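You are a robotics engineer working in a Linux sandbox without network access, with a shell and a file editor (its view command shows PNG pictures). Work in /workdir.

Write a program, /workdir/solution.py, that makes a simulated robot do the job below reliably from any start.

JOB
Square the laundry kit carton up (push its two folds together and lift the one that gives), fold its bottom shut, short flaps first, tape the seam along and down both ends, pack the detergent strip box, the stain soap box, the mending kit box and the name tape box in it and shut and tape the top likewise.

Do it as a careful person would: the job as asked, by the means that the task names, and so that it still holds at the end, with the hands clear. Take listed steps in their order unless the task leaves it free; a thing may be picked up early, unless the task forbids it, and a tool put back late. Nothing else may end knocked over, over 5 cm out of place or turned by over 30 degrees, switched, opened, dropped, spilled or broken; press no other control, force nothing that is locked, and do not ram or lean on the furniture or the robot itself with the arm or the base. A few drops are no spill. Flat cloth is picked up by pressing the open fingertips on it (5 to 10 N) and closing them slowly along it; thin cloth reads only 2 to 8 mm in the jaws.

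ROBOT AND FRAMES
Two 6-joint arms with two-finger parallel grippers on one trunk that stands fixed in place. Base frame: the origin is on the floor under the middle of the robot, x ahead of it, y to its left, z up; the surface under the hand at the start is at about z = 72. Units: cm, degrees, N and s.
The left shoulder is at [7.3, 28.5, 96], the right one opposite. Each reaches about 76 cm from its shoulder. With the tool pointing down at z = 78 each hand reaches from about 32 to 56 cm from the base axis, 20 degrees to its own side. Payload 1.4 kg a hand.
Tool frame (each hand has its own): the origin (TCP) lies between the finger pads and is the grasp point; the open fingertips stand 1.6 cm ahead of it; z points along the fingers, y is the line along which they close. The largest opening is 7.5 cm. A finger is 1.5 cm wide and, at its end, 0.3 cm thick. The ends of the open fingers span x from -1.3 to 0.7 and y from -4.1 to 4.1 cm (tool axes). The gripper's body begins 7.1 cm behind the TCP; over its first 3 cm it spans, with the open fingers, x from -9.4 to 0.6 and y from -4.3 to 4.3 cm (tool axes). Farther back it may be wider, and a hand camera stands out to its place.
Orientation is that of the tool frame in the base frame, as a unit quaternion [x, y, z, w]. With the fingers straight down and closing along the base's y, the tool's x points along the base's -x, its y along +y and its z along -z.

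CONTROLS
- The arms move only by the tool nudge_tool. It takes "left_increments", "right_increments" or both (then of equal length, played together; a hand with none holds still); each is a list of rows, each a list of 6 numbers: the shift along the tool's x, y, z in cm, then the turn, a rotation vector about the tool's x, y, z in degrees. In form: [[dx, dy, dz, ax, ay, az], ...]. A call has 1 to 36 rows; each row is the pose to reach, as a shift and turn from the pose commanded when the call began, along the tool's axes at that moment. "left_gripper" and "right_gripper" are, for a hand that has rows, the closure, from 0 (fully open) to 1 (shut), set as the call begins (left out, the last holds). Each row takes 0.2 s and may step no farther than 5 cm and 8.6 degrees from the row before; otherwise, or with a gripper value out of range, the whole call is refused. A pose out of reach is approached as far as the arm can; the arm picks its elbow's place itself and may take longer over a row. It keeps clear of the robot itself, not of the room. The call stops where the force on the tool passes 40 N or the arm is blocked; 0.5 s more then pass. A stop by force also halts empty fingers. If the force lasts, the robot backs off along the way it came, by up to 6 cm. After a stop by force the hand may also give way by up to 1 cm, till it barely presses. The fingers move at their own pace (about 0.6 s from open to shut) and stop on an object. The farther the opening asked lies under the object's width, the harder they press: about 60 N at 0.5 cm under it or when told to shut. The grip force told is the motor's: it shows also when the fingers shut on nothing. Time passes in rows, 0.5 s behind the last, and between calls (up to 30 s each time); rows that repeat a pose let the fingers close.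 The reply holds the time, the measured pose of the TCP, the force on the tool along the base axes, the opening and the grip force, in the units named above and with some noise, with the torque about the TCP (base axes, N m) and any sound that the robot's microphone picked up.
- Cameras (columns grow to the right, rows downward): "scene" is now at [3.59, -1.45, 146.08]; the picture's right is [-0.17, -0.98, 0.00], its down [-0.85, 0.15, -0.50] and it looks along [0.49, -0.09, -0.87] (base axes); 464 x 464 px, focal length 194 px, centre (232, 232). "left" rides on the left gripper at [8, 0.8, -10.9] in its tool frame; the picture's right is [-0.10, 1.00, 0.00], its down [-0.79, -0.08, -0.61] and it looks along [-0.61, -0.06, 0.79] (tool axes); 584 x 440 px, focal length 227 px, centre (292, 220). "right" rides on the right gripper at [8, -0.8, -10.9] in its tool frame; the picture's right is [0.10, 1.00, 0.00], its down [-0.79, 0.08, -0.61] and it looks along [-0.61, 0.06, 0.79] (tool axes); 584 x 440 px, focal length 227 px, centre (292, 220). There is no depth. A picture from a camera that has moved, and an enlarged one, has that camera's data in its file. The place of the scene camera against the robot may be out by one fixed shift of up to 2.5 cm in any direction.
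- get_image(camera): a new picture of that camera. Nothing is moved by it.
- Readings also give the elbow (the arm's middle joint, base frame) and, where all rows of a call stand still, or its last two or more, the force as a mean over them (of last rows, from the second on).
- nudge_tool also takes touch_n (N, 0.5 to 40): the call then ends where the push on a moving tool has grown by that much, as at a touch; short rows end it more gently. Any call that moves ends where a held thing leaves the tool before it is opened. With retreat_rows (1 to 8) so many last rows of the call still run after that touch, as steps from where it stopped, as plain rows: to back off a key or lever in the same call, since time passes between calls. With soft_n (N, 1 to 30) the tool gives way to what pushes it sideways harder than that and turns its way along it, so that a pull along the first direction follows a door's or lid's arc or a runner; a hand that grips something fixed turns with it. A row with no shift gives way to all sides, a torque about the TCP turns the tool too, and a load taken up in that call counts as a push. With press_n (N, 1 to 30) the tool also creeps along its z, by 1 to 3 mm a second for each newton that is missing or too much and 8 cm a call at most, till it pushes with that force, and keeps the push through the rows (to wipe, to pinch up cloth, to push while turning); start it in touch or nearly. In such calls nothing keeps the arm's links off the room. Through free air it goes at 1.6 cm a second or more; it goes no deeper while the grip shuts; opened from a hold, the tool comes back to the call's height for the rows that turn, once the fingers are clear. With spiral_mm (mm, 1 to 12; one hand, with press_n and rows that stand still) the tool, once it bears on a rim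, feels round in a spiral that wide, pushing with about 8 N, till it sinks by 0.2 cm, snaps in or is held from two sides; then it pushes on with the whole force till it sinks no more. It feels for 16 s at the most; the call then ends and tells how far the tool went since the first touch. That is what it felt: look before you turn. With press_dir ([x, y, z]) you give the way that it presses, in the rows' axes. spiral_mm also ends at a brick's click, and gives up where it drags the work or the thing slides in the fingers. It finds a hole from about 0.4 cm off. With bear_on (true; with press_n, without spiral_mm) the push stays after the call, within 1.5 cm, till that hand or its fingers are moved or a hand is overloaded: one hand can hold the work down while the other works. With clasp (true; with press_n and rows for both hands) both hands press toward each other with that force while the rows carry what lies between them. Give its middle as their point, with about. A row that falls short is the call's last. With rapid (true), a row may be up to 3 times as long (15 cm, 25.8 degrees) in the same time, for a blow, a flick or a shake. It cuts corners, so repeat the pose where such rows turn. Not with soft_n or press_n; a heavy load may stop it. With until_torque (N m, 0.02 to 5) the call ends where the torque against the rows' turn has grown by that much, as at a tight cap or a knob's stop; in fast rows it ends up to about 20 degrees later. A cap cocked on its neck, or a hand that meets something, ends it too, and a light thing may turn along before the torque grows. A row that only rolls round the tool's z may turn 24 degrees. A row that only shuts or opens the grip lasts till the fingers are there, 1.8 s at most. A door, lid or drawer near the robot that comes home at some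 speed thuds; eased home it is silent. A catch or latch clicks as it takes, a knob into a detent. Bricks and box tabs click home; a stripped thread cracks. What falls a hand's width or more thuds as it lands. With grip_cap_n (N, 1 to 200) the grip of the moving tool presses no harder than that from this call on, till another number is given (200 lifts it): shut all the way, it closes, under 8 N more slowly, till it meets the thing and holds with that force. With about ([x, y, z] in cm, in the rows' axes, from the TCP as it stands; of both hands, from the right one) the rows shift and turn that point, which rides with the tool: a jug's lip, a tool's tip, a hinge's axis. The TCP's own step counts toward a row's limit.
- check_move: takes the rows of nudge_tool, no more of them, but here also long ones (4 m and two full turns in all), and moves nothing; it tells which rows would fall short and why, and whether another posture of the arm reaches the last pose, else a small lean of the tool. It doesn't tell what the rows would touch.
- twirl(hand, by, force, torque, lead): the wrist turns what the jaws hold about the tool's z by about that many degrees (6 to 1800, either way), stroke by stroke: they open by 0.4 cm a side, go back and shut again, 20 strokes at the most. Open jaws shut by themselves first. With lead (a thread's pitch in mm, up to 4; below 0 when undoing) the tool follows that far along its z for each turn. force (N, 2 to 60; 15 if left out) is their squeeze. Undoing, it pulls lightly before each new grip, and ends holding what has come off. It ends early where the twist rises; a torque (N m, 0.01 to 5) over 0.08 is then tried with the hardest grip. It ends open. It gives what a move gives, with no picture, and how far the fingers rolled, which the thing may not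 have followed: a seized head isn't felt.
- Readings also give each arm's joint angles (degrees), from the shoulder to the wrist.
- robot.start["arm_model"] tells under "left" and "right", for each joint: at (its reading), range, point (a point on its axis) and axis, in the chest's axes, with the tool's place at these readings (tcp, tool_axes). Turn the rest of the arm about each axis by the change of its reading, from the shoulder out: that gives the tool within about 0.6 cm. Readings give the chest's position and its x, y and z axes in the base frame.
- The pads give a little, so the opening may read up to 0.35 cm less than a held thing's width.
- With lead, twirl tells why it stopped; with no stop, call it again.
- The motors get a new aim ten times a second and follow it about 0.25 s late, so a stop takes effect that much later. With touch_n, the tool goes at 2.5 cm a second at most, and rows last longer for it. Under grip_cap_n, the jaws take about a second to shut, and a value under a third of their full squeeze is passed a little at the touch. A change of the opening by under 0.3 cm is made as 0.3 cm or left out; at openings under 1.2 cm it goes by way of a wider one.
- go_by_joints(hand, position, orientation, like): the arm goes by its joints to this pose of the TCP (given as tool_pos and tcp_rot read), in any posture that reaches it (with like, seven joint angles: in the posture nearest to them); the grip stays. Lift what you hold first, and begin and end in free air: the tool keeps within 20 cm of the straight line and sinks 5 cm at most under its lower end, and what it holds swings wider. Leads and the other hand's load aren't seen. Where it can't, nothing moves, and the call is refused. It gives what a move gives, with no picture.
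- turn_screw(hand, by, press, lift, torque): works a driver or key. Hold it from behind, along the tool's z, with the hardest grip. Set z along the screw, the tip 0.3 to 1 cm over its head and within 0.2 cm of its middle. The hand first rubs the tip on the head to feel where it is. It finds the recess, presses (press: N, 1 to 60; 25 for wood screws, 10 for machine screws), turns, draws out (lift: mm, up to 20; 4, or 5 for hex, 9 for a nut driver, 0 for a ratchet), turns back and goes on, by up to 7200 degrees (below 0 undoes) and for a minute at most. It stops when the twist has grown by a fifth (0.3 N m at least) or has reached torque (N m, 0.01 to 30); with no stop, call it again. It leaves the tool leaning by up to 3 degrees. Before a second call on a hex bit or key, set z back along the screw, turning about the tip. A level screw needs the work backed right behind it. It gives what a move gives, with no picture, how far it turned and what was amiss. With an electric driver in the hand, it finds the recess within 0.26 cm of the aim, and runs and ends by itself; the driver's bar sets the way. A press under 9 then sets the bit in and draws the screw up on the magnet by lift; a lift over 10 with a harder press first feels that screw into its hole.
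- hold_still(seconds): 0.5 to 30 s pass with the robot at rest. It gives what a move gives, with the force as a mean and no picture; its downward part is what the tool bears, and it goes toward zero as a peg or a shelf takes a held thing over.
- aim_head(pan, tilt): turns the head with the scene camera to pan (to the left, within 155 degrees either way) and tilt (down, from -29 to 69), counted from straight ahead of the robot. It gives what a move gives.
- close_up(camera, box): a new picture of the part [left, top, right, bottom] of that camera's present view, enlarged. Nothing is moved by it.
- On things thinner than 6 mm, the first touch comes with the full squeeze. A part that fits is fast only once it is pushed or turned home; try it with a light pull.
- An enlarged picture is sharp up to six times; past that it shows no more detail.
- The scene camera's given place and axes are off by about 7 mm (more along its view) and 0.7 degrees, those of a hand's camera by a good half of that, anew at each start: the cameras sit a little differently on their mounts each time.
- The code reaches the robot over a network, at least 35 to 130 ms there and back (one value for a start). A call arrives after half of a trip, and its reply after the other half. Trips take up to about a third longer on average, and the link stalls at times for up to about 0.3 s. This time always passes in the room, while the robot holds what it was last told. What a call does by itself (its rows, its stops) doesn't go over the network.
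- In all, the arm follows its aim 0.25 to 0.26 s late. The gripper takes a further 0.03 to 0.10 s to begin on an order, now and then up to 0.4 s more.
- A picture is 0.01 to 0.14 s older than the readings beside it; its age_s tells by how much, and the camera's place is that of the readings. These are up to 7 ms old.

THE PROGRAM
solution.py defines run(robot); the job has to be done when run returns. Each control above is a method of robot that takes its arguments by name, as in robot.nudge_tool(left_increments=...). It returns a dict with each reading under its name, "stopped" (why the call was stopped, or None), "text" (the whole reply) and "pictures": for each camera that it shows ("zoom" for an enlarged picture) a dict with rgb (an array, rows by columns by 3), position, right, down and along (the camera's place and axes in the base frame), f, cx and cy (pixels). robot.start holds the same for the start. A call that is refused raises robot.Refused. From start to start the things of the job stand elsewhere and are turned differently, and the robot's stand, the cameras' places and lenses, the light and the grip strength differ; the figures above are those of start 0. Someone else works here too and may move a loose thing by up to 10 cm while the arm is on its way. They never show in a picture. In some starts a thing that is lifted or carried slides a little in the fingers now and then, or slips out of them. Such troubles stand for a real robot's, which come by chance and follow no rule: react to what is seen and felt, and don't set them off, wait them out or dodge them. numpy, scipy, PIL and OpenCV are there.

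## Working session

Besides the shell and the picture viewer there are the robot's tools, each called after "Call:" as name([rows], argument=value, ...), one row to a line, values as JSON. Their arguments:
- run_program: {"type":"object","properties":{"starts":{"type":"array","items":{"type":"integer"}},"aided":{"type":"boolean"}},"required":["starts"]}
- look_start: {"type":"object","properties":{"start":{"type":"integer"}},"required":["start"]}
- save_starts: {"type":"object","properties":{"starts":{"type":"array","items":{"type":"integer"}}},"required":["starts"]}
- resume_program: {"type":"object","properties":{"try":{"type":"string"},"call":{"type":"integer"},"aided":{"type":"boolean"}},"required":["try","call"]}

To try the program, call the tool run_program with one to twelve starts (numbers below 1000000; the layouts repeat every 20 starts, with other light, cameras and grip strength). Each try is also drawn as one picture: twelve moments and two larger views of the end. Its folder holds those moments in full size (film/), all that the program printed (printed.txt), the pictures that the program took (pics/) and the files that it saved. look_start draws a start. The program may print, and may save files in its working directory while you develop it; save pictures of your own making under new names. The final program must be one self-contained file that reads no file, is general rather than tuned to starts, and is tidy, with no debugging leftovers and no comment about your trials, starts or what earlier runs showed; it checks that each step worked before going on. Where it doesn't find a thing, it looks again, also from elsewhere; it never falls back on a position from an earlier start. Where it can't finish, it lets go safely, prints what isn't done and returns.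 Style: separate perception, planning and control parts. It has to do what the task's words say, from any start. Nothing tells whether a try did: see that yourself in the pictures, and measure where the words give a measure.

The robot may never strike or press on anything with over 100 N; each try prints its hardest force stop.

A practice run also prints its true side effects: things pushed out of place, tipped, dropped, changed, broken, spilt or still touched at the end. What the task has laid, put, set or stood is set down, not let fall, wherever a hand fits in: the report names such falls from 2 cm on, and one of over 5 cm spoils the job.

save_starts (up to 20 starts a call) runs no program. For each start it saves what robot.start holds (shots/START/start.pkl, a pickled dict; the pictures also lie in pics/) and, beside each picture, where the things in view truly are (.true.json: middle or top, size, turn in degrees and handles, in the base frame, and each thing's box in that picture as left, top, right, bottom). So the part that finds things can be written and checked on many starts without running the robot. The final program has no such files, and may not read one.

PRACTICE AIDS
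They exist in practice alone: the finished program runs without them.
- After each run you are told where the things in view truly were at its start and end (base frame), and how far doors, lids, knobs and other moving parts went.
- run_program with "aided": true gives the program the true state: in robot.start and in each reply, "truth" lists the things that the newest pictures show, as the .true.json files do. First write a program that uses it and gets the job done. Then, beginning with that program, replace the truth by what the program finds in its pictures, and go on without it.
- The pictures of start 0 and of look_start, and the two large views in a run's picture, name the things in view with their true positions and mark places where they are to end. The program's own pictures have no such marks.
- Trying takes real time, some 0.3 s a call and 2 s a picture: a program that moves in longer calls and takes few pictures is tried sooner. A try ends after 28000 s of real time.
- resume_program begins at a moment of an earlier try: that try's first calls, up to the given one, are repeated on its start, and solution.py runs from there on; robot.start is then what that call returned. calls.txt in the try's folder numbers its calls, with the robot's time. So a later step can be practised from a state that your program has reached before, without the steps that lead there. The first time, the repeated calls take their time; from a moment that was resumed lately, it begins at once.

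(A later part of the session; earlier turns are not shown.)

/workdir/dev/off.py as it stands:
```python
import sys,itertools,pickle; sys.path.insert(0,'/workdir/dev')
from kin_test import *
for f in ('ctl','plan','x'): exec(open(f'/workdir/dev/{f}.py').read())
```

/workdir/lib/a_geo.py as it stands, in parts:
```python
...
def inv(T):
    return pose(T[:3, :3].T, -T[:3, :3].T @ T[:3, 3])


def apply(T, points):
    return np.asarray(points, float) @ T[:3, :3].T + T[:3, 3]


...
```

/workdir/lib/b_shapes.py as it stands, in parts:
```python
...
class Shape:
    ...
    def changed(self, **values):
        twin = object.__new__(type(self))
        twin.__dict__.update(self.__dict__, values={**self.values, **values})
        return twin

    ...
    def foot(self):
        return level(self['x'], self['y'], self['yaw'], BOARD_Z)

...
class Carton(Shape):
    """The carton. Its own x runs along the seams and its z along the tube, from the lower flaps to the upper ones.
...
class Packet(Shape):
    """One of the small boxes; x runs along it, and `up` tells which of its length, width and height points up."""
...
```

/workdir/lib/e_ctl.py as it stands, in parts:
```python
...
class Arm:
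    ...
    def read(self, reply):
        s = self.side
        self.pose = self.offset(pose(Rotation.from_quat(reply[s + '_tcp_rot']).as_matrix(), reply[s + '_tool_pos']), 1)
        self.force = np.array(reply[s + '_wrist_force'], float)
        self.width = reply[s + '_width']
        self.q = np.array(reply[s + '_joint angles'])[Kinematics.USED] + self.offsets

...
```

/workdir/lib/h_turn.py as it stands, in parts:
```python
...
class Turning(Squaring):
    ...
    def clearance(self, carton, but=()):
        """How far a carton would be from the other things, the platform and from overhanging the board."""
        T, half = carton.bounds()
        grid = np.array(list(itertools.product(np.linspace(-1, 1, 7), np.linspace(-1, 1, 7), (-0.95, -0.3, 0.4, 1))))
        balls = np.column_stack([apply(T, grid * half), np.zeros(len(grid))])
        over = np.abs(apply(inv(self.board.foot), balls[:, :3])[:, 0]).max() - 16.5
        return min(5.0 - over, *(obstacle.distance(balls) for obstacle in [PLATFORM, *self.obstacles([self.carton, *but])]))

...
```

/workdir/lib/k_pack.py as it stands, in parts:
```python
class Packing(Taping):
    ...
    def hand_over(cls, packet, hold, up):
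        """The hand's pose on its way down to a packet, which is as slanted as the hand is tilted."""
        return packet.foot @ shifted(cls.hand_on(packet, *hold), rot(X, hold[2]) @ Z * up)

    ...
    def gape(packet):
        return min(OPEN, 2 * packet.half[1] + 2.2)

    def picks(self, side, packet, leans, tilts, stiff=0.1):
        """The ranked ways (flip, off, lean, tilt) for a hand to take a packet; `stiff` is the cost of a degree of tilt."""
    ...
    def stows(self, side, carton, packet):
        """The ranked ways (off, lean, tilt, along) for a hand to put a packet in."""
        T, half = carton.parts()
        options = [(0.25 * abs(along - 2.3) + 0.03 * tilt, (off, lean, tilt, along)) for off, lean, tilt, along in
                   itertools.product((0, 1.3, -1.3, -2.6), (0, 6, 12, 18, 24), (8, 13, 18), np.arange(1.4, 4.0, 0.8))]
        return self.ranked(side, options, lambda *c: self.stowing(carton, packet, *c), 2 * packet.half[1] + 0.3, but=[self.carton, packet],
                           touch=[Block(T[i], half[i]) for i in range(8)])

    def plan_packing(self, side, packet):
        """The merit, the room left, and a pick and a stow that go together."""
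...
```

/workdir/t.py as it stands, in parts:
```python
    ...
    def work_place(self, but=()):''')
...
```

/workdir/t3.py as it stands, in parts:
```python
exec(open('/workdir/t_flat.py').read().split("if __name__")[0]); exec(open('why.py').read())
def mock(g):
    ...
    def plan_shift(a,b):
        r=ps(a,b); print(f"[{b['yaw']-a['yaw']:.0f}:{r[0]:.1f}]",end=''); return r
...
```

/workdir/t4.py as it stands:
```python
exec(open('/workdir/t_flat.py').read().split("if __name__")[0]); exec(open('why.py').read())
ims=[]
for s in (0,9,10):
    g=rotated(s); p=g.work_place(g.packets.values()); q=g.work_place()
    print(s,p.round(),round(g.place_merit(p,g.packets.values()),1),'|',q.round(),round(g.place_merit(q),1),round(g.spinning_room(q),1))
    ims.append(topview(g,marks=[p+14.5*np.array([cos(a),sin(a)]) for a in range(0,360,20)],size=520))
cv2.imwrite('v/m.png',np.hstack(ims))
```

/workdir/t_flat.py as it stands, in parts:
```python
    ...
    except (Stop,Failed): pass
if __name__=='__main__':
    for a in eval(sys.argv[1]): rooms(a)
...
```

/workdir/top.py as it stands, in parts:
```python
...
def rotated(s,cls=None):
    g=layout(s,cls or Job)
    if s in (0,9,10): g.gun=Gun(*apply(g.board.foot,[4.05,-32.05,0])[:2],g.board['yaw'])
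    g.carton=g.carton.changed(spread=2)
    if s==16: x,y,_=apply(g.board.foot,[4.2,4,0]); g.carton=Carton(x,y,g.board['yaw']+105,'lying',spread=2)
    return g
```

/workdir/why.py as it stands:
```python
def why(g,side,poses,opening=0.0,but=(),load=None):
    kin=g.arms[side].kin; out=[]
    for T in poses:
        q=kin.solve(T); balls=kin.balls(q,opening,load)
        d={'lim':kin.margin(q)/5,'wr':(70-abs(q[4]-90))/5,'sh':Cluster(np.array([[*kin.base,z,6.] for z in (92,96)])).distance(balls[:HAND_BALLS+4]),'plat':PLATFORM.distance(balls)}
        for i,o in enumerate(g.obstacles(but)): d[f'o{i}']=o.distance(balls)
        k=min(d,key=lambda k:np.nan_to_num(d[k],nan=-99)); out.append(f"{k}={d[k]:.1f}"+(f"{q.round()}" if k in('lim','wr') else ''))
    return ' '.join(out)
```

```bash
cd /workdir && python3 t4.py && cat lib/f_cell.py
```

```text
0 [ 35. -16.] 1.2 | [ 34. -15.] -1.6 -0.6
9 [ 36. -16.] 0.8 | [ 35. -15.] -1.9 -0.6
10 [ 36. -15.] 1.6 | [ 35. -17.] 0.9 3.3


# ======================================================================================
# The work cell: where things are, looking at them and moving among them
# ======================================================================================

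class Cell(Rig):
    """The robot together with what it knows of its surroundings."""

    def __init__(self, robot):
        super().__init__(robot)
        self.board, self.carton, self.gun, self.packets = None, None, None, {}
        self.margin, self.upsets = 4.0, 0
        self.scene_error = np.zeros(6)
        self.lenses = {'scene': View(robot.start['pictures']['scene'])}
        for side, arm in self.arms.items():
            far_off = shifted(arm.pose, 200 * Z)
            own = limbs(arm.balls() + [0, 0, 200, 0])[:3]
            self.lenses[side] = View(robot.start['pictures'][side], own, far_off @ arm.mount)

    # ---- planning

    def loose(self, but=()):
        return [thing for thing in (self.carton, self.gun, *self.packets.values())
                if thing is not None and not any(thing is skipped for skipped in but)]

    def bodies(self, but=()):
        return [Cluster(thing.balls()) if isinstance(thing, Gun) else Block(*thing.bounds()) for thing in self.loose(but)]

    def obstacles(self, but=()):
        return fences(self.board.foot, self.margin) + self.bodies(but)

    def ranked(self, side, options, way, opening=0.0, but=(), touch=(), avoid=(), load=None):
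        arm, chance = self.arms[side], np.random.default_rng(self.upsets)
        options = [(cost + 0.5 * self.upsets * chance.uniform(), choice) for cost, choice in options]
        return choose(arm.kin, options, way, opening, self.obstacles(but) + list(avoid), touch, arm.load if load is None else load)

    def plan(self, side, options, way, least=-0.5, **limits):
        """The option for which the poses `way(*option)` leave one arm the most room."""
        _, left, choice, _ = self.ranked(side, options, way, **limits)[0]
        if left < least:
            raise Failed(f'the {side} arm has no room for its next move')
        return choice

    def rank_both(self, left, right, opening=0.0, **limits):
        """The room left and the best options for two arms at once; each is given as (options, way)."""
        ranked = [self.ranked(side, *task, opening=opening, **limits) for side, task in (('left', left), ('right', right))]
        return choose_pair([self.left.kin, self.right.kin], ranked, opening)

    def plan_both(self, left, right, least=-0.5, **limits):
        left, *choices = self.rank_both(left, right, **limits)
        if left < least:
            raise Failed('the arms have no room for their next move')
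        return choices

    # ---- moving

    def go(self, side, goal, opening=None, but=(), **options):
        """Take one hand to a pose through free air."""
        arm = self.arms[side]
        opening = opening if arm.load is None else None
        width = arm.width if opening is None else max(opening, arm.width)
        for _ in range(4):
            self.settle(side)
            start, end = arm.kin.solve(arm.aim), arm.kin.solve(goal)
            if arm.kin.margin(end) < -3:
                raise Failed(f'the {side} hand cannot reach where it is needed')
            avoid = self.obstacles(but) + [Block(self.board.foot, [60, 60, 0.01]), Cluster(self.other(side).balls())]
            over = apply(self.board.foot, [0, -25, 0]) if arm.load is not None and isinstance(arm.held, Gun) else None
            postures, left = route(arm.kin, arm.q if np.isnan(start).any() else start, end, width, avoid, arm.load, over)
            needed = arm.kin.balls(np.linspace(arm.q, end, 5), width, arm.load)
            if (left < 0.5 or avoid[-1].distance(needed[-1]) < 1) and self.make_way(self.other(side).side, needed):
                continue
            why = self.follow(side, postures, goal, grip=None if opening is None else {side: opening}, **options)
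            if not why:
                return
            if 'other' not in why or not self.make_way(self.other(side).side, needed, 10):
                if self.move(**{side: shifted(arm.pose, 3 * Z)}, speed=8):
                    self.get_free(side)
        raise Upset(f'the {side} arm is blocked')

    def get_free(self, side):
        """Take an arm that cannot go on to a near posture with more room."""
        arm = self.arms[side]
        q = arm.q + np.random.default_rng(self.upsets).normal(size=(600, 6)) * [8, 8, 10, 12, 14, 10]
        free = room(arm.kin, q, arm.width, self.obstacles() + [Cluster(self.other(side).balls())], load=arm.load)
        sinking = np.maximum(arm.pose[2, 3] - arm.kin.forward(q)[:, 2, 3], 0)
        for i in np.argsort(0.03 * np.abs(q - arm.q).sum(1) + sinking - np.minimum(free, 4))[:6]:
            if self.jump(side, arm.kin.forward(q[i])):
                return

    def go_both(self, left, right, opening=None, **options):
        """Take both hands to their poses, together if the straight ways are free."""
        goals = {'left': left, 'right': right}
        for side in goals:
            self.settle(side)
        ways = {side: np.linspace(arm.kin.solve(arm.aim), arm.kin.solve(goals[side]), 24) for side, arm in self.arms.items()}
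        balls = {side: arm.kin.balls(ways[side], OPEN, arm.load) for side, arm in self.arms.items()}
        rooms = [room(arm.kin, ways[side], OPEN, self.obstacles(), load=arm.load) for side, arm in self.arms.items()]
        if all(r.min() > min(2.5, r[0] - 0.3, r[-1] - 0.3) for r in rooms + [apart(balls['left'], balls['right']) - 1]):
            n = max(2, int(max(np.abs(way[-1] - way[0]).max() for way in ways.values()) / 5.5) + 2)
            rows = {side: list(arm.kin.forward(np.linspace(ways[side][0], ways[side][-1], n)[1:-1])) + [goals[side]]
                    for side, arm in self.arms.items()}
            grip = {side: opening for side, arm in self.arms.items() if opening is not None and arm.load is None}
            if not self.move(**rows, **{'speed': 22, 'spin': 42, 'grip': grip, **options}):
                return
        first = max(self.arms, key=lambda side: apart(balls[side][-1], self.other(side).balls()))
        for side in (first, self.other(first).side):
            self.go(side, goals[side], opening, **options)

    def make_way(self, side, balls, wanted=5.0):
        """Move an idle arm off the space that the other one needs; True if it moved."""
        arm, needed = self.arms[side], Cluster(np.reshape(balls, (-1, 4)))
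        if arm.busy or needed.distance(arm.balls()) > wanted - 1:
            return False
        self.settle(side)
        chance = np.random.default_rng(2)
        q = chance.uniform([-60, -45, 50, 10, 55, -60], [60, 30, 135, 78, 125, 60], (1500, 6))
        q[:, 0] += arm.kin.STRAIGHT[0] + 20 * arm.way * -arm.kin.signs[0]
        avoid = self.obstacles() + [Cluster(self.other(side).balls())]
        free = room(arm.kin, q, arm.width, avoid, load=arm.load)
        able = (free > 2) & (np.abs(arm.kin.solve(arm.kin.forward(q)) - q).max(1) < 1) & (arm.kin.forward(q)[:, 2, 3] < 125)
        q, free = q[able], free[able]
        if not len(q):
            return False
        merit = np.minimum(needed.distance(arm.kin.balls(q, arm.width, arm.load)), wanted + 2) + np.minimum(free, 4)
        best = q[np.argmax(merit - 0.02 * np.abs(q - arm.q).sum(1))]
        return not self.follow(side, route(arm.kin, arm.q, best, arm.width, avoid, arm.load)[0], arm.kin.forward(best))

    # ---- looking

    def view_of(self, camera, picture):
        robot = []
        for side, arm in self.arms.items():
            balls = arm.balls()
            robot += limbs(balls)[:3 if side == camera else None] + ([] if arm.load is None else [balls[-len(arm.load):]])
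        if camera == 'scene':
            view = View(picture, robot, corrected(camera_pose(picture), self.scene_error))
        else:
            view = View(picture, robot, self.arms[camera].pose @ self.arms[camera].mount)
            view.posture = self.arms[camera].q
        view.camera = camera
        return view

    def view(self, camera):
        return self.view_of(camera, self.call('get_image', camera=camera)['pictures'][camera])

    def overview(self, points, spare=6.0):
        """The part of the scene camera's picture round some points, enlarged; None if they lie outside it."""
        lens = self.lenses['scene']
        pixels = lens.project(points, corrected(lens.T, self.scene_error))
        low, high = pixels.min(0), pixels.max(0)
        half = min(max((high - low).max() / 2 + spare * lens.scale(points.mean(0)), 45), lens.size.min() / 2)
        middle = np.clip((low + high) / 2, half, lens.size - half)
        if np.abs(middle - (low + high) / 2).max() > half:
            return None
        box = [int(n) for n in (*(middle - half), *(middle + half))]
        return self.view_of('scene', self.call('close_up', camera='scene', box=box)['pictures']['zoom'])

    def glance(self, shape, spare=6.0):
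        """Views of a shape from where the cameras are now."""
        views, (T, half) = [self.overview(shape.corners(), spare)], shape.bounds()
        points = apply(T, np.vstack([CORNERS, 0.5 * CORNERS]) * half)
        for side, arm in self.arms.items():
            lens = self.lenses[side]
            if lens.look_up(lens.clear, lens.project(points, arm.pose @ arm.mount)).mean() > 0.25:
                views.append(self.view(side))
        return [view for view in views if view is not None]

    def vantage(self, side, points, unlike=(), avoid=(), **where):
        """A pose from which a hand sees the points, near its present one and unlike the given postures."""
        arm = self.arms[side]
        q, merit = vantages(arm.kin, arm.mount, self.lenses[side], points, self.obstacles() + list(avoid), **where)
        if not len(q):
            return None
        merit -= 0.004 * np.abs(q - arm.q).sum(1)
        for taken in unlike:
            merit -= 4 * np.exp(-np.sum(((q - taken) / [22, 30, 30, 30, 22, 45]) ** 2, 1))
        return arm.kin.forward(q[np.argmax(merit)])

    def look_from(self, side, points, **where):
        other = self.other(side)
        T = self.vantage(side, points, avoid=[Cluster(other.balls() + [0, 0, 0, 1])], **where)
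        if T is None:
            self.make_way(other.side, np.column_stack([points + 15 * Z, np.full(len(points), 10)]))
            T = self.vantage(side, points, avoid=[Cluster(other.balls())], **where)
        if T is not None:
            self.go(side, T, OPEN, hold=2)
        return self.view(side)

    def back_off(self, shape, elsewhere=False):
        """Take both hands to where they see a shape and do not hide it from the scene camera."""
        T, half = shape.bounds()
        points, eye = apply(T, CORNERS * (half + [2, 2, 0])), self.lenses['scene'].T[:3, 3]
        sight = Cluster(np.array([[*(T[:3, 3] * (1 - s) + eye * s), 9 * (1 - s)] for s in np.linspace(0.15, 0.8, 8)]))
        goals, avoid = {}, [sight]
        for side in ('right', 'left'):
            arm = self.arms[side]
            goal = self.vantage(side, points, [arm.q] * elsewhere, avoid, near=30, far=52, steep=45)
            goals[side] = arm.aim if goal is None else goal
            avoid.append(Cluster(arm.kin.balls(arm.kin.solve(goals[side]), OPEN) + [0, 0, 0, 1]))
        self.go_both(**goals, hold=2)
        if min(self.left.width, self.right.width) < OPEN - 0.5:
            self.move(self.left.aim, self.right.aim, grip={side: OPEN for side, arm in self.arms.items() if arm.load is None}, hold=2)

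    def watch(self, shape, elsewhere=False):
        self.back_off(shape, elsewhere)
        return self.glance(shape, 10)

    def confirm(self, thing):
        """Look once more just before touching a thing, in case someone has moved it."""
        views, others = self.glance(thing, 12), self.loose([thing])
        here = quality(thing, views, 0.7, others)
        if here < 0.75:
            found = search(search(thing, views, 11, 25, thing.SPACING * 1.3, others=others)[0], views, 1.5, 6, 0.5, others=others)[0]
            there = quality(found, views, 0.7, others)
            print('  confirm', thing.name, round(here, 2), round(there, 2), np.round(gap(found.foot, thing.foot), 1), len(views))
            if gap(found.foot, thing.foot)[0] > 2 and there > max(here + 0.12, 0.5):
                thing.values.update(found.values)
                raise Upset(f'the {thing.name} has been moved')

    def patch(self, x, y, half_x, half_y, height=0.0):
        """Points over a part of the board."""
        return apply(self.board.foot, [[x + i * half_x, y + j * half_y, height] for i in (-1, 0, 1) for j in (-1, 0, 1)])

    def find_carton(self, expected, span=5.0, turn=12.0, instead=(), **doubts):
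        """Look at the carton, from more places if need be, and fit it as expected or in another stance; returns the views."""
        self.carton, views, guesses = expected, [], [expected, *instead]
        if expected.limp:
            guesses[1:1], doubts = [expected.changed(spread=spread) for spread in (100, 112)], {**doubts, 'spread': 6}
        for attempt in range(3):
            views += self.watch(expected, elsewhere=attempt > 0)
            fits = []
            for guess in guesses:
                fits.append(fitted(guess, views, span + 5 * attempt, turn + 15 * attempt, self.loose([expected]), **doubts))
                if fits[-1][1] > 0.72:
                    break
            found, rating = max(fits, key=lambda fit: fit[1])
            if rating > 0.5:
                self.carton = found
                return views
        raise Failed('the carton is not seen as it should be')

    # ---- the first survey

    def survey(self):
        """Find the board and the things on it, and calibrate the arms and cameras on them."""
        views = [self.view_of(camera, picture) for camera, picture in self.robot.start['pictures'].items()]
        carton = search(Carton(36, -12, 70, 'lying', spread=2), views, (22, 16), 50, 3, 2.5)[0]
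        carton = search(carton, views, 4, 8, 1.5, 2)[0]
        board = search(Board(carton['x'], carton['y'], carton['yaw'] - 90), views, (8, 0), 24, 2, 2, [carton])[0]
        self.board, self.carton = board, Carton(carton['x'], carton['y'], carton['yaw'], 'stilts')
        self.gun = Gun(*apply(board.foot, [3, -33, 0])[:2], board['yaw'])
        views = []
        for side, places in (('right', ((0, 0, 14, 20), (0, 0, 12, 18), (0, 6, 14, 18), (0, -8, 14, 16), (0, -26, 15, 18))),
                             ('left', ((0, 0, 14, 20), (0, 0, 12, 18), (0, -3, 14, 18), (0, 12, 14, 16), (2, 30, 16, 16)))):
            for place in places:
                if side == 'right' and not views:
                    self.make_way('left', np.column_stack([self.patch(-6, -6, 8, 10, 25), np.full(9, 8)]))
                taken = [view.posture for view in views if view.camera == side]
                views.append(self.look_from(side, self.patch(*place), unlike=taken, near=28, far=48))
        self.board, self.carton = self.calibrate(board, carton, views)
        self.margin = 0.0
        self.back_off(self.carton)
        self.calibrate_scene()
        self.gun = None
        views.append(self.view('scene'))
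        self.gun = self.find(Gun(*apply(self.board.foot, [3, -30, 0])[:2], self.board['yaw']), 'right', (12, 14), 45, views)
        for name in Packet.KINDS:
            guess = Packet(*apply(self.board.foot, [3, 30, 0])[:2], self.board['yaw'], name)
            self.packets[name] = self.find(guess, 'left', (22, 18), 90, views[-3:])

    def find(self, guess, side, span, turn, views):
        """Find a thing in some views or, failing that, in fresh ones of one hand."""
        others = [thing for thing in self.loose() if thing.COLOURS != guess.COLOURS]
        found, best = guess, 0.0
        for attempt in range(4):
            fit, rating = fitted(guess, views, span, turn, others)
            if rating > best:
                found, best = fit, rating
            if best > 0.5 or (attempt and best > 0.35):
                return found
            wide = guess.foot @ pose(p=[0, 0, 1]), np.append(np.broadcast_to(span, 2) * 0.7, 1)
            points = apply(wide[0], CORNERS * wide[1]) if attempt % 2 or best < 0.2 else found.corners()
            taken = [view.posture for view in views if view.camera == side]
            views = views[-2:] + [self.look_from(side, points, unlike=taken, near=24, far=44)]
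        raise Failed(f'the {guess.name} is not found')

    def calibrate(self, board, carton, views):
        """Fit the joints' offsets, the cameras' mounts, the board and the carton to many views at once."""
        place = dict(x=5, y=5, yaw=8)
        spreads = np.tile([1.2, 1.5, 1.5, 3, 2, 2, 0.25, 0.25, 0.25, 0.3, 0.3, 0.3], 2)
        for _ in range(2):
            carton = search(carton, views, 12, 20, 2, 2)[0]
        board = search(board, views, (6, 8), 10, 1.5, 2, [carton])[0]
        for slack, reaches in ((4, (24, 20, 16, 12, 9, 6, 4)), (1, (12, 8, 6, 4, 3)), (1, (5, 3, 2, 2))):
            if slack == 1:
                aside = apply(inv(board.foot), carton.foot[:3, 3])[1]
                centred = dict(zip('xy', apply(board.foot, [0, aside, 0])))
                board = search(board.changed(**centred), views, (0, 5), 0, 0.5, 0.5, [carton])[0]
            for view in views:
                points, axes, _ = self.arms[view.camera].kin.chain(view.posture)
                view.coupling = np.zeros((6, 24))
                own = view.coupling[:, :12] if view.camera == 'left' else view.coupling[:, 12:]
                own[:3, :6], own[3:, :6] = np.radians(np.cross(axes, view.T[:3, 3] - points)).T, axes.T
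                own[:3, 6:9] = own[3:, 9:] = view.T[:3, :3]
                view.doubt = np.array([0.1, 0.1, 0.1, 0.25, 0.25, 0.25]) * slack
            (board, carton), common, _ = refine([board, carton], [place, place], views, reaches, common=spreads)
            for arm, own in zip((self.left, self.right), common.reshape(2, 12)):
                arm.calibrate(own[:6], pose(spun(own[9:]), own[6:9]))
                for view in views:
                    if view.camera == arm.side:
                        view.posture = view.posture + own[:6]
                        view.T = arm.kin.forward(view.posture) @ arm.mount
            spreads = spreads * 0.4
        for view in views:
            view.doubt = View.DOUBT
        return board, carton

    def calibrate_scene(self):
        """Find how far the scene camera is off, from where it sees the board and the flat carton."""
        view = self.overview(self.carton.corners(), 25)
        seen = search(search(self.carton, [view], 6, 4, 1.2, 1.5)[0], [view], 1.2, 2, 0.4, 0.8)[0]
        guess = np.append(self.carton.foot[:3, 3] - seen.foot[:3, 3], [0, 0, 0])
        view.doubt = np.array([1.5, 1.5, 1.5, 0.7, 0.7, 0.7])
        self.scene_error = refine([self.board, self.carton], [{}, {}], [view], (10, 8, 6, 4, 3, 2), errors=guess)[2][0]
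```

View /workdir/v/m.png

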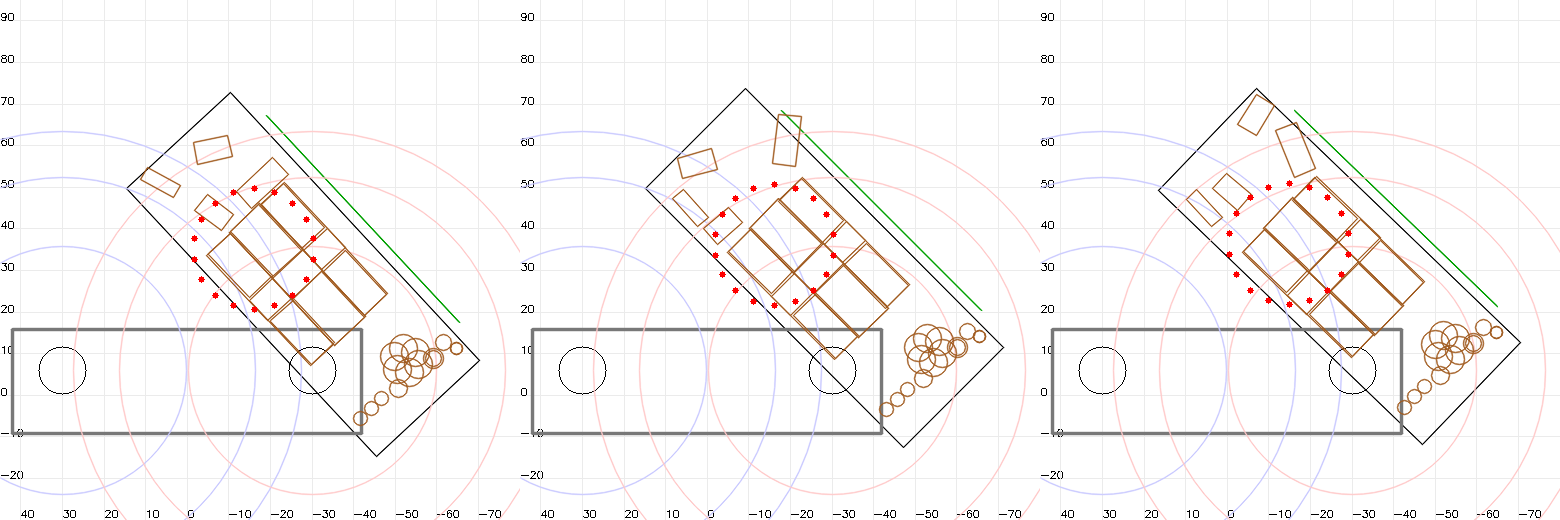

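```bash
cd /workdir && cat > t5.py <<'E'
exec(open('/workdir/t_flat.py').read().split("if __name__")[0]); exec(open('why.py').read())
for s in (0,9,10):
    g=rotated(s); p=g.work_place(g.packets.values())
    g.carton=Carton(*p,-14,'upright',**dict(zip(Carton.UPPER, (-28, -15) * 2)))
    print('==',s)
    for n in list(Packet.KINDS):
        pk=g.packets[n]
        print(n[:5],np.round(list(pk.values.values())),apply(inv(g.board.foot),pk.foot[:3,3])[:2].round(),pk.half*2)
        for side in g.arms:
            m,left,c,q=g.picks(side,pk,range(-12,48,6),(0,8,-8,16,-16,22,-22),0.05)[0]
            print('   ',side,round(left,1),c,why(g,side,[g.hand_over(pk.changed(yaw=pk['yaw']+c[0]),c[1:],u) for u in (0,6)],g.gape(pk),[pk]))
        print('    pack',g.plan_packing('right',pk)[1:])
        del g.packets[n]
E
python3 t5.py; cat dry.py | head -40
```

```text
== 0
deter [ 51. -18. -47.] [ 8. 23.] [12.   5.5  2.8]
    left -6.2 (0, 0, 42, -22) o3=-6.2 o3=-4.1
    right -3.4 (0, 0, -12, 0) o3=-3.4 o3=-1.7
    pack (np.float64(-3.4226990812524902), (0, 1.3, 18, -7), (1.3, 18, 18, np.float64(2.2)))
stain [ 59.  -6. 102.] [ 5. 37.] [8.5 5.2 3. ]
    left 1.9 (180, -2.6, 42, 8) o6=1.9 o3=3.3
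    right 1.0 (0, 1.3, 6, -16) lim=1.0[ 29.  72.  42.  49.  89. -74.] o3=1.1
    pack (np.float64(-99.0), (0, 0, 12, 0), (0, 12, 18, np.float64(2.2)))
mendi [44. -6. 53.] [-5. 25.] [8.  5.  2.2]
    left 0.9 (180, -2.6, 42, 8) o5=0.9 o3=2.0
    right -2.2 (0, 1.3, -12, -22) o3=-2.2 lim=-1.0[ 45.  73.  32.  84. 113.  -4.]
    pack (np.float64(-4.346499057303181), (0, -2.6, -6, 0), (-2.6, 0, 18, np.float64(2.2)))
name  [51.  6. 61.] [-10.  40.] [9.  3.4 2.4]
    left 4.0 (180, 0, -6, 8) o3=5.1 o3=5.4
    right 2.7 (0, 1.3, 24, -16) o3=2.7 lim=3.0[ 45.  62.  52.  38.  97. -22.]
    pack (np.float64(1.535268448763815), (0, 1.3, 30, -7), (1.3, 24, 13, np.float64(3.8000000000000007)))
== 9
deter [ 61. -19.  -7.] [15. 28.] [12.   5.5  2.8]
    left -99.0 (0, 0, -12, 0) lim=-36.0[38. nan nan nan 84. 31.] lim=-36.0[38. nan nan nan 84. 31.]
    right -3.9 (0, 1.3, 24, 0) o3=-3.9 o3=-3.8
    pack (np.float64(-3.890585066126019), (0, 1.3, 24, 0), (1.3, 24, 18, np.float64(3.8000000000000007)))
stain [ 56.   2. -75.] [-4. 39.] [8.5 5.2 3. ]
    left 3.3 (0, 1.3, 36, 0) o6=3.3 lim=3.6[ 24.  60.  55.  40.  63. -45.]
    right 1.4 (0, -1.3, 0, 16) lim=1.4[ 32.  71.  45.  49.  95. 106.] o3=1.4
    pack (np.float64(-99.0), (0, 0, 12, 0), (0, 12, 18, np.float64(2.2)))
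mendi [ 41.  -4. 131.] [-10.  24.] [8.  5.  2.2]
    left -0.6 (180, -2.6, 42, 0) o3=-0.6 o3=-0.3
    right -0.3 (0, 0, -12, 8) o3=-0.3 o3=0.4
    pack (np.float64(-0.5641980075987394), (0, 1.3, -6, 7), (1.3, 0, 8, np.float64(1.4)))
name  [  45.    4. -138.] [-13.  33.] [9.  3.4 2.4]
    left 3.9 (180, 0, -6, 0) o3=3.9 lim=4.2[27. 58. 58. 66. 84. 69.]
    right 2.8 (180, 1.3, 18, -22) o3=2.8 lim=3.1[ 51.  61.  53.  50. 114.   2.]
    pack (np.float64(1.3113075307031015), (180, 0, 12, -7), (0, 12, 13, np.float64(2.2)))
== 10
deter [ 59. -16.  22.] [13. 27.] [12.   5.5  2.8]
    left -99.0 (0, 0, -12, 0) lim=-36.0[36. nan nan nan 80. 57.] lim=-36.0[36. nan nan nan 80. 57.]
    right -2.5 (0, 1.3, 24, 22) o3=-2.5 o2=-2.0
    pack (np.float64(-3.5810902394996456), (0, 1.3, 18, 0), (1.3, 18, 18, np.float64(2.2)))
stain [ 67.  -7. 148.] [12. 40.] [8.5 5.2 3. ]
    left -99.0 (0, 0, -12, 0) lim=-36.0[ 31.  nan  nan  nan  90. 179.] lim=-36.0[ 31.  nan  nan  nan  90. 179.]
    right 1.0 (180, -1.3, 42, 16) o3=1.0 o3=2.4
    pack (np.float64(-99.0), (0, 0, 12, 0), (0, 12, 18, np.float64(2.2)))
mendi [  49.   -1. -131.] [-5. 31.] [8.  5.  2.2]
    left 0.5 (0, 0, 30, 8) o5=0.5 o3=2.0
    right -1.6 (180, 1.3, 6, -22) o3=-1.2 lim=-1.6[ 44.  73.  30.  69. 111.  -7.]
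    pack (np.float64(-3.7812463879794747), (180, 0, 6, -7), (0, 6, 18, np.float64(1.4)))
name  [  45.    6. -137.] [-13.  33.] [9.  3.4 2.4]
    left 4.0 (180, 0, -12, 0) lim=4.8[23. 64. 61. 59. 79. 66.] lim=4.0[23. 59. 58. 68. 79. 66.]
    right 2.2 (180, 1.3, 18, -16) o3=2.2 lim=2.3[ 50.  63.  49.  52. 107.   2.]
    pack (np.float64(1.3580350943384645), (180, 1.3, 18, -7), (1.3, 18, 13, np.float64(3.0000000000000004)))
exec(open('/workdir/off.py').read())
for f in sorted(glob.glob('/workdir/lib/[g-m]_*.py')): exec(open(f).read())
def layout(s,cls):
    class R: start=pickle.load(open(f'/workdir/shots/{s}/start.pkl','rb'))
    T={}
    for k in (s,s+20):
      for f in glob.glob(f'/workdir/shots/{k}/pics/*.true.json'):
        j=json.load(open(f)); j=j if isinstance(j,list) else j.get('things',j)
        for t in j: T[t['name']]=t
    g=cls(R); b=T['black work board']; g.board=Board(*b['centre'][:2],b['yaw']+90); g.margin=0
    g.gun=Gun(*apply(g.board.foot,[4.05,-32.05,0])[:2],g.board['yaw'])
    g.packets={n:Packet(*T[n]['centre'][:2],T[n]['yaw'],n) for n in Packet.KINDS if n in T}
    x,y,_=apply(g.board.foot,[-1,1,0]); g.carton=Carton(x,y,g.board['yaw']+90,'lying')
    return g
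def state(run,n):
    src=open('/workdir/lib/dbg.py').read(); exec(src[src.index('def flat(o)'):src.index('def mark(')],globals())
    d=glob.glob(f'/workdir/runs/{run}*')[0]
    class R: start=pickle.load(open(f"/workdir/shots/{int(d.split('start')[1])%40}/start.pkl",'rb'))
    g=Job(R); S=pickle.load(open(d+'/state.pkl','rb')); n=max(k for k in S if k<=n)
    g.__dict__.update(unflat(pickle.loads(S[n]))); g.left,g.right=g.arms['left'],g.arms['right']; g.upsets=0; [o.__dict__.setdefault("up",Gun.FLAT) for o in (g.gun,g.home) if o is not None]; return g
```

```bash
cd /workdir && nproc && cat > t6.py <<'E'
exec(open('/workdir/t_flat.py').read().split("if __name__")[0]); exec(open('why.py').read())
def f(a):
    bx,by=a; g=rotated(10); g.packets={}; g.gun=None; x,y,_=apply(g.board.foot,[bx,by,0]); out=f'b({bx},{by}) ({x:.0f},{y:.0f}) '
    for side in g.arms:
        r={}
        for yaw in range(-75,76,15):
            g.carton=c=Carton(x,y,yaw,'upright',**dict(zip(Carton.UPPER, (-28, -15) * 2)))
            r[yaw]=min(g.clearance(c),*[g.stows(side,c,Packet(0,0,0,n))[0][1] for n in list(Packet.KINDS)[:2]])
        out+=side[0]+' '+' '.join(f'{k}:{v:.1f}' for k,v in r.items() if v>0.3)+' | '
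    return out
with Pool(8) as p: print('\n'.join(p.map(f,[(bx,by) for bx in (-8,-3,2,7) for by in (-10,-3,4,11,18,25)])))
E
time OMP_NUM_THREADS=1 python3 t6.py
```

```text
2
b(-8,-10) (18,-29) l  | r  | 
b(-8,-3) (23,-24) l  | r 45:0.8 60:0.3 | 
b(-8,4) (28,-19) l  | r 45:0.8 60:0.3 | 
b(-8,11) (33,-14) l  | r 45:0.8 60:0.3 | 
b(-8,18) (38,-8) l  | r 45:2.3 60:0.3 | 
b(-8,25) (43,-3) l  | r 45:2.3 60:0.3 | 
b(-3,-10) (22,-32) l  | r -75:0.4 -60:0.8 60:0.4 | 
b(-3,-3) (27,-27) l  | r -75:0.6 -60:0.8 -45:0.8 -30:0.8 -15:0.6 0:0.8 15:0.8 30:0.8 45:0.8 60:0.8 75:0.7 | 
b(-3,4) (32,-22) l  | r -75:0.6 -60:0.8 -45:0.8 -30:0.8 -15:0.6 0:0.9 15:0.8 30:0.8 45:0.8 60:0.8 | 
b(-3,11) (36,-17) l  | r -75:0.6 -60:0.7 -45:1.6 -30:1.6 -15:0.6 0:0.9 15:2.3 30:2.3 45:2.3 60:2.1 | 
b(-3,18) (41,-12) l  | r -45:0.7 -30:1.5 -15:0.6 0:0.9 15:2.3 30:2.3 45:2.3 60:2.3 | 
b(-3,25) (46,-7) l  | r -30:0.6 -15:0.6 0:0.9 15:1.9 30:2.3 45:1.8 60:1.4 | 
b(2,-10) (25,-36) l  | r 30:0.8 45:0.8 60:0.8 | 
b(2,-3) (30,-31) l  | r 30:0.8 45:0.8 60:0.8 | 
b(2,4) (35,-26) l  | r 30:1.7 45:2.0 60:1.5 | 
b(2,11) (40,-20) l  | r 30:1.7 45:2.3 60:1.7 | 
b(2,18) (45,-15) l  | r 30:1.7 45:2.3 60:1.8 | 
b(2,25) (50,-10) l  | r 30:1.8 45:1.4 60:1.2 | 
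b(7,-10) (29,-39) l  | r  | 
b(7,-3) (34,-34) l  | r  | 
b(7,4) (39,-29) l  | r  | 
b(7,11) (44,-24) l  | r  | 
b(7,18) (48,-19) l  | r  | 
b(7,25) (53,-14) l  | r 45:0.4 | 
real	0m44.355s
user	1m26.759s
sys	0m0.290s
```

```bash
cd /workdir && cat > t6.py <<'E'
exec(open('/workdir/t_flat.py').read().split("if __name__")[0]); exec(open('why.py').read())
def f(a):
    bx,by=a; g=rotated(10); g.packets={}; g.gun=None; x,y,_=apply(g.board.foot,[bx,by,0]); out=f'b({bx},{by}) ({x:.0f},{y:.0f}) '
    for side in g.arms:
        r={}
        for yaw in range(-60,61,15):
            g.carton=c=Carton(x,y,yaw,'upright',**dict(zip(Carton.UPPER, (-28, -15) * 2)))
            r[yaw]=min([g.stows(side,c,Packet(0,0,0,n))[0][1] for n in list(Packet.KINDS)[:2]])
        out+=side[0]+' '+' '.join(f'{k}:{v:.1f}' for k,v in r.items() if v>-0.5)+' | '
    return out
with Pool(2) as p: print('\n'.join(p.map(f,[(bx,by) for bx,by in ((-8,11),(-8,18),(-8,25),(-10,20),(-3,-3),(-3,4),(-3,11),(-3,18),(-3,25),(2,-10),(2,-3),(2,4))])))
E
time OMP_NUM_THREADS=1 python3 t6.py; sed -n '/^class Carton/,/^class Packet/p' lib/b_shapes.py
```

```text
b(-8,11) (33,-14) l -60:1.4 -45:0.9 -30:0.3 -15:0.3 | r -60:0.7 -45:1.4 -30:1.6 -15:1.6 0:2.3 15:2.3 30:2.3 45:2.3 60:2.3 | 
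b(-8,18) (38,-8) l -60:1.7 -45:1.4 -30:0.9 -15:0.4 0:0.1 | r -60:0.1 -45:0.7 -30:1.5 -15:1.6 0:2.3 15:2.3 30:2.3 45:2.3 60:2.3 | 
b(-8,25) (43,-3) l -60:1.4 -45:1.5 -30:1.4 -15:0.9 0:0.2 15:0.3 | r -30:0.6 -15:1.5 0:1.7 15:2.3 30:2.3 45:2.3 60:1.9 | 
b(-10,20) (38,-6) l -60:1.9 -45:1.9 -30:1.4 -15:1.1 0:0.4 15:0.2 | r -45:0.4 -30:1.4 -15:1.6 0:2.1 15:2.3 30:2.3 45:2.3 60:2.3 | 
b(-3,-3) (27,-27) l  | r -60:1.6 -45:1.6 -30:1.7 -15:1.4 0:1.1 15:1.5 30:1.9 45:2.0 60:1.5 | 
b(-3,4) (32,-22) l -60:0.2 | r -60:1.6 -45:1.6 -30:1.6 -15:2.3 0:2.3 15:2.3 30:2.3 45:2.3 60:1.8 | 
b(-3,11) (36,-17) l -60:0.2 -45:0.2 -30:0.3 | r -60:0.7 -45:1.6 -30:1.6 -15:2.1 0:2.3 15:2.3 30:2.3 45:2.3 60:2.1 | 
b(-3,18) (41,-12) l -60:0.2 -45:0.2 -30:0.3 -15:0.3 | r -60:-0.0 -45:0.7 -30:1.5 -15:1.9 0:2.3 15:2.3 30:2.3 45:2.3 60:2.3 | 
b(-3,25) (46,-7) l -60:0.2 -45:0.2 -30:0.3 -15:0.3 | r -30:0.6 -15:1.5 0:1.5 15:1.9 30:2.3 45:1.8 60:1.4 | 
b(2,-10) (25,-36) l  | r -60:1.8 -45:1.7 -30:1.2 -15:0.6 0:0.4 15:0.9 30:1.2 45:1.4 60:1.5 | 
b(2,-3) (30,-31) l  | r -60:1.6 -45:1.8 -30:2.3 -15:2.3 0:2.3 15:2.3 30:2.3 45:1.5 60:1.5 | 
b(2,4) (35,-26) l  | r -60:1.6 -45:1.6 -30:2.0 -15:2.3 0:2.3 15:2.3 30:2.3 45:2.1 60:1.5 | 
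class Carton(Shape):
    """The carton. Its own x runs along the seams and its z along the tube, from the lower flaps to the upper ones.

    `stance` is 'lying' (on a long wall), 'stilts' (on its open lower flaps) or 'upright' (on the shut ones).
    `spread` is the angle between its walls; a flap's angle is 0 when open and 90 when shut."""
    name, COLOURS = 'carton', ('card',)
    UPPER, LOWER = ('short+', 'long+', 'short-', 'long-'), ('foot short+', 'foot long+', 'foot short-', 'foot long-')

    def __init__(self, x, y, yaw, stance, **angles):
        super().__init__(x, y, yaw, **{'spread': 90.0, **dict.fromkeys(self.UPPER + self.LOWER, 0.0), **angles})
        self.stance = stance

    @property
    def frame(self):
        if self.stance == 'lying':
            return self.foot @ pose(rot(X, 90), [0, 0, 7.5 * sin(self['spread']) + 2 * PLY])
        return shifted(self.foot, Z * (WALL + (FLAP if self.stance == 'stilts' else PLY)))

    @property
    def limp(self):
        """Whether it stands with no shut flaps to keep it square; it then yields toward a greater spread."""
        return self.stance == 'stilts' and min(self['short+'], self['short-']) < 80

    @property
    def rim(self):
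        """The height of the upper long flaps' hinges over the board."""
        return self.frame[2, 3] + WALL - BOARD_Z

    def parts(self):
        c, s = cos(self['spread']), sin(self['spread'])
        middle = np.array([[11, 0, 0], [-7.5 * c, 7.5 * s, 0], [-11, 0, 0], [7.5 * c, -7.5 * s, 0]])
        out = np.array([[s, c, 0], [0, 1, 0], [-s, -c, 0], [0, -1, 0]])
        along, middle, up = np.cross(out, Z), middle + PLY * out, np.tile(Z, (4, 1))
        T = np.tile(np.eye(4), (3, 4, 1, 1))
        T[0, :, :3] = np.stack([along, out, up, middle], -1)
        for i, (names, end) in enumerate(((self.UPPER, 1), (self.LOWER, -1)), 1):
            angle = np.radians([self[name] for name in names])[:, None]
            way = end * up * np.cos(angle) - out * np.sin(angle)
            hinge = middle + end * up * np.array([[WALL - 0.4], [WALL]] * 2)
            T[i, :, :3] = np.stack([along, np.cross(way, along), way, hinge + way * FLAP / 2], -1)
        half = [[7.6, PLY, WALL], [11.1, PLY, WALL]] * 2 + [[7.2, PLY, FLAP / 2], [10.7, PLY, FLAP / 2]] * 4
        return self.frame @ T.reshape(-1, 4, 4), np.array(half)


class Packet(Shape):
real	0m18.293s
user	0m35.346s
sys	0m0.115s
```

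```bash
cd /workdir && cat > t6.py <<'E'
exec(open('/workdir/t_flat.py').read().split("if __name__")[0]); exec(open('why.py').read())
def f(a):
    x,y,yaw=a; out=f'({x},{y},{yaw}) '
    for s in (0,9,10):
        g=rotated(s); g.gun=None; w=g.work_place(g.packets.values())
        g.carton=c=Carton(x,y,yaw,'upright',**dict(zip(Carton.UPPER, (-28, -15) * 2)))
        if s==0: out+=f"stow {min([g.stows('right',c,Packet(0,0,0,n))[0][1] for n in list(Packet.KINDS)[:2]]):.1f} "
        pk=dict(g.packets); r=[]
        for n in Packet.KINDS:
            r.append(max(-9,g.plan_packing('right',pk[n])[1])); del g.packets[n]
        cl=g.clearance(c); g.carton=st=c.changed(x=w[0],y=w[1],yaw=-19)
        out+=f"| cl {cl:.1f} sh {g.plan_shift(st,c)[0]:.1f} "+' '.join(f'{v:.1f}' for v in r)+' '
    return out
with Pool(2) as p: print('\n'.join(p.map(f,[(x,y,yaw) for x,y in ((33,-22),(31,-26),(29,-29),(32,-29),(28,-33)) for yaw in (-45,-25,0,30)])))
E
time OMP_NUM_THREADS=1 python3 t6.py
```

```text
(33,-22,-45) stow 1.6 | cl 0.8 sh 4.0 0.5 -9.0 0.7 3.3 | cl 0.8 sh 4.0 2.0 -9.0 2.1 3.4 | cl 0.8 sh 4.0 0.0 -9.0 1.8 3.3 
(33,-22,-25) stow 1.9 | cl 0.8 sh 4.0 -1.3 -9.0 1.2 3.8 | cl 0.8 sh 4.0 -0.3 -9.0 2.5 3.8 | cl 0.8 sh 4.0 -3.0 -9.0 1.6 3.8 
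(33,-22,0) stow 2.3 | cl 1.5 sh 4.0 -0.7 -9.0 0.0 3.8 | cl 1.3 sh 4.0 -0.7 -9.0 0.7 3.8 | cl 1.7 sh 4.0 -1.3 -9.0 0.8 3.8 
(33,-22,30) stow 2.3 | cl 0.8 sh 1.8 -2.5 -9.0 -4.3 1.8 | cl 0.8 sh 2.8 -0.7 -9.0 0.2 3.6 | cl 0.8 sh 2.4 -2.5 -9.0 -2.3 2.6 
(31,-26,-45) stow 1.6 | cl 0.8 sh 3.2 2.3 -9.0 2.6 3.7 | cl 0.8 sh 3.2 2.2 -9.0 2.5 3.7 | cl 0.8 sh 3.3 1.6 -9.0 1.9 3.3 
(31,-26,-25) stow 2.3 | cl -0.1 sh 4.0 0.6 -9.0 2.9 3.8 | cl 0.8 sh 4.0 2.2 -9.0 2.5 3.8 | cl 0.6 sh 4.0 0.5 -9.0 1.9 3.8 
(31,-26,0) stow 2.3 | cl 0.0 sh 2.7 0.7 -9.0 3.0 3.8 | cl 0.8 sh 4.0 0.6 -9.0 2.4 3.8 | cl 0.4 sh 4.0 0.2 -9.0 1.9 3.8 
(31,-26,30) stow 2.3 | cl 0.8 sh 0.0 1.0 -9.0 -1.5 3.5 | cl 0.8 sh 1.1 1.3 -9.0 1.2 3.8 | cl 0.8 sh 0.9 0.1 -9.0 0.8 3.8 
(29,-29,-45) stow 1.6 | cl 0.8 sh 1.6 2.3 -9.0 3.3 3.8 | cl 0.8 sh 1.8 2.2 -9.0 2.5 3.8 | cl 0.8 sh 1.8 2.2 -9.0 1.9 3.8 
(29,-29,-25) stow 2.3 | cl -0.9 sh 3.6 2.3 -9.0 3.1 3.6 | cl 0.4 sh 4.0 2.2 -9.0 2.1 3.6 | cl 0.0 sh 3.7 1.6 -9.0 1.9 3.2 
(29,-29,0) stow 2.1 | cl -0.8 sh 1.8 1.6 -9.0 2.8 2.8 | cl 0.3 sh 3.8 2.1 -9.0 1.9 3.1 | cl -0.2 sh 3.6 1.5 -9.0 1.6 2.9 
(29,-29,30) stow 2.3 | cl 0.8 sh -0.9 2.3 -9.0 1.1 3.8 | cl 0.8 sh 0.2 2.2 -9.0 2.5 3.8 | cl 0.8 sh 0.1 1.6 -9.0 1.9 3.8 
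(32,-29,-45) stow 1.6 | cl -0.7 sh 3.7 2.3 -9.0 2.5 3.8 | cl 0.8 sh 3.7 2.2 -9.0 2.5 3.8 | cl 0.1 sh 4.0 2.2 -9.0 1.9 3.8 
(32,-29,-25) stow 2.3 | cl -1.7 sh 4.0 1.7 -9.0 3.3 3.8 | cl -1.3 sh 4.0 2.2 -9.0 2.5 3.8 | cl -1.4 sh 4.0 1.6 -9.0 1.9 3.8 
(32,-29,0) stow 2.3 | cl -1.6 sh 1.4 0.3 -9.0 2.6 3.8 | cl -1.3 sh 2.2 1.2 -9.0 2.5 3.8 | cl -1.5 sh 2.9 -0.9 -9.0 1.9 3.8 
(32,-29,30) stow 2.3 | cl 0.8 sh -1.6 1.5 -9.0 1.2 3.8 | cl 0.8 sh -1.3 2.2 -9.0 2.3 3.8 | cl 0.8 sh -1.4 0.7 -9.0 1.6 3.8 
(28,-33,-45) stow 2.1 | cl -0.9 sh 2.1 2.3 -9.0 3.5 3.8 | cl 0.8 sh 2.1 2.2 -9.0 2.1 3.8 | cl 0.2 sh 2.1 2.2 -9.0 1.9 3.8 
(28,-33,-25) stow 2.0 | cl -1.7 sh 3.3 2.2 -9.0 3.0 3.0 | cl -1.3 sh 4.0 2.2 -9.0 2.1 3.0 | cl -1.4 sh 3.9 2.2 -9.0 1.6 2.9 
(28,-33,0) stow 1.9 | cl -1.7 sh 0.0 1.9 -9.0 2.6 2.9 | cl -1.3 sh 1.6 0.9 -9.0 1.6 2.9 | cl -1.5 sh 1.5 1.7 -9.0 1.6 2.9 
(28,-33,30) stow 2.0 | cl 0.8 sh -2.0 2.0 -9.0 2.3 3.4 | cl 0.8 sh -1.6 1.4 -9.0 2.1 3.4 | cl 0.8 sh -1.7 1.6 -9.0 1.9 2.9 
real	0m40.851s
user	1m14.009s
sys	0m0.171s
```

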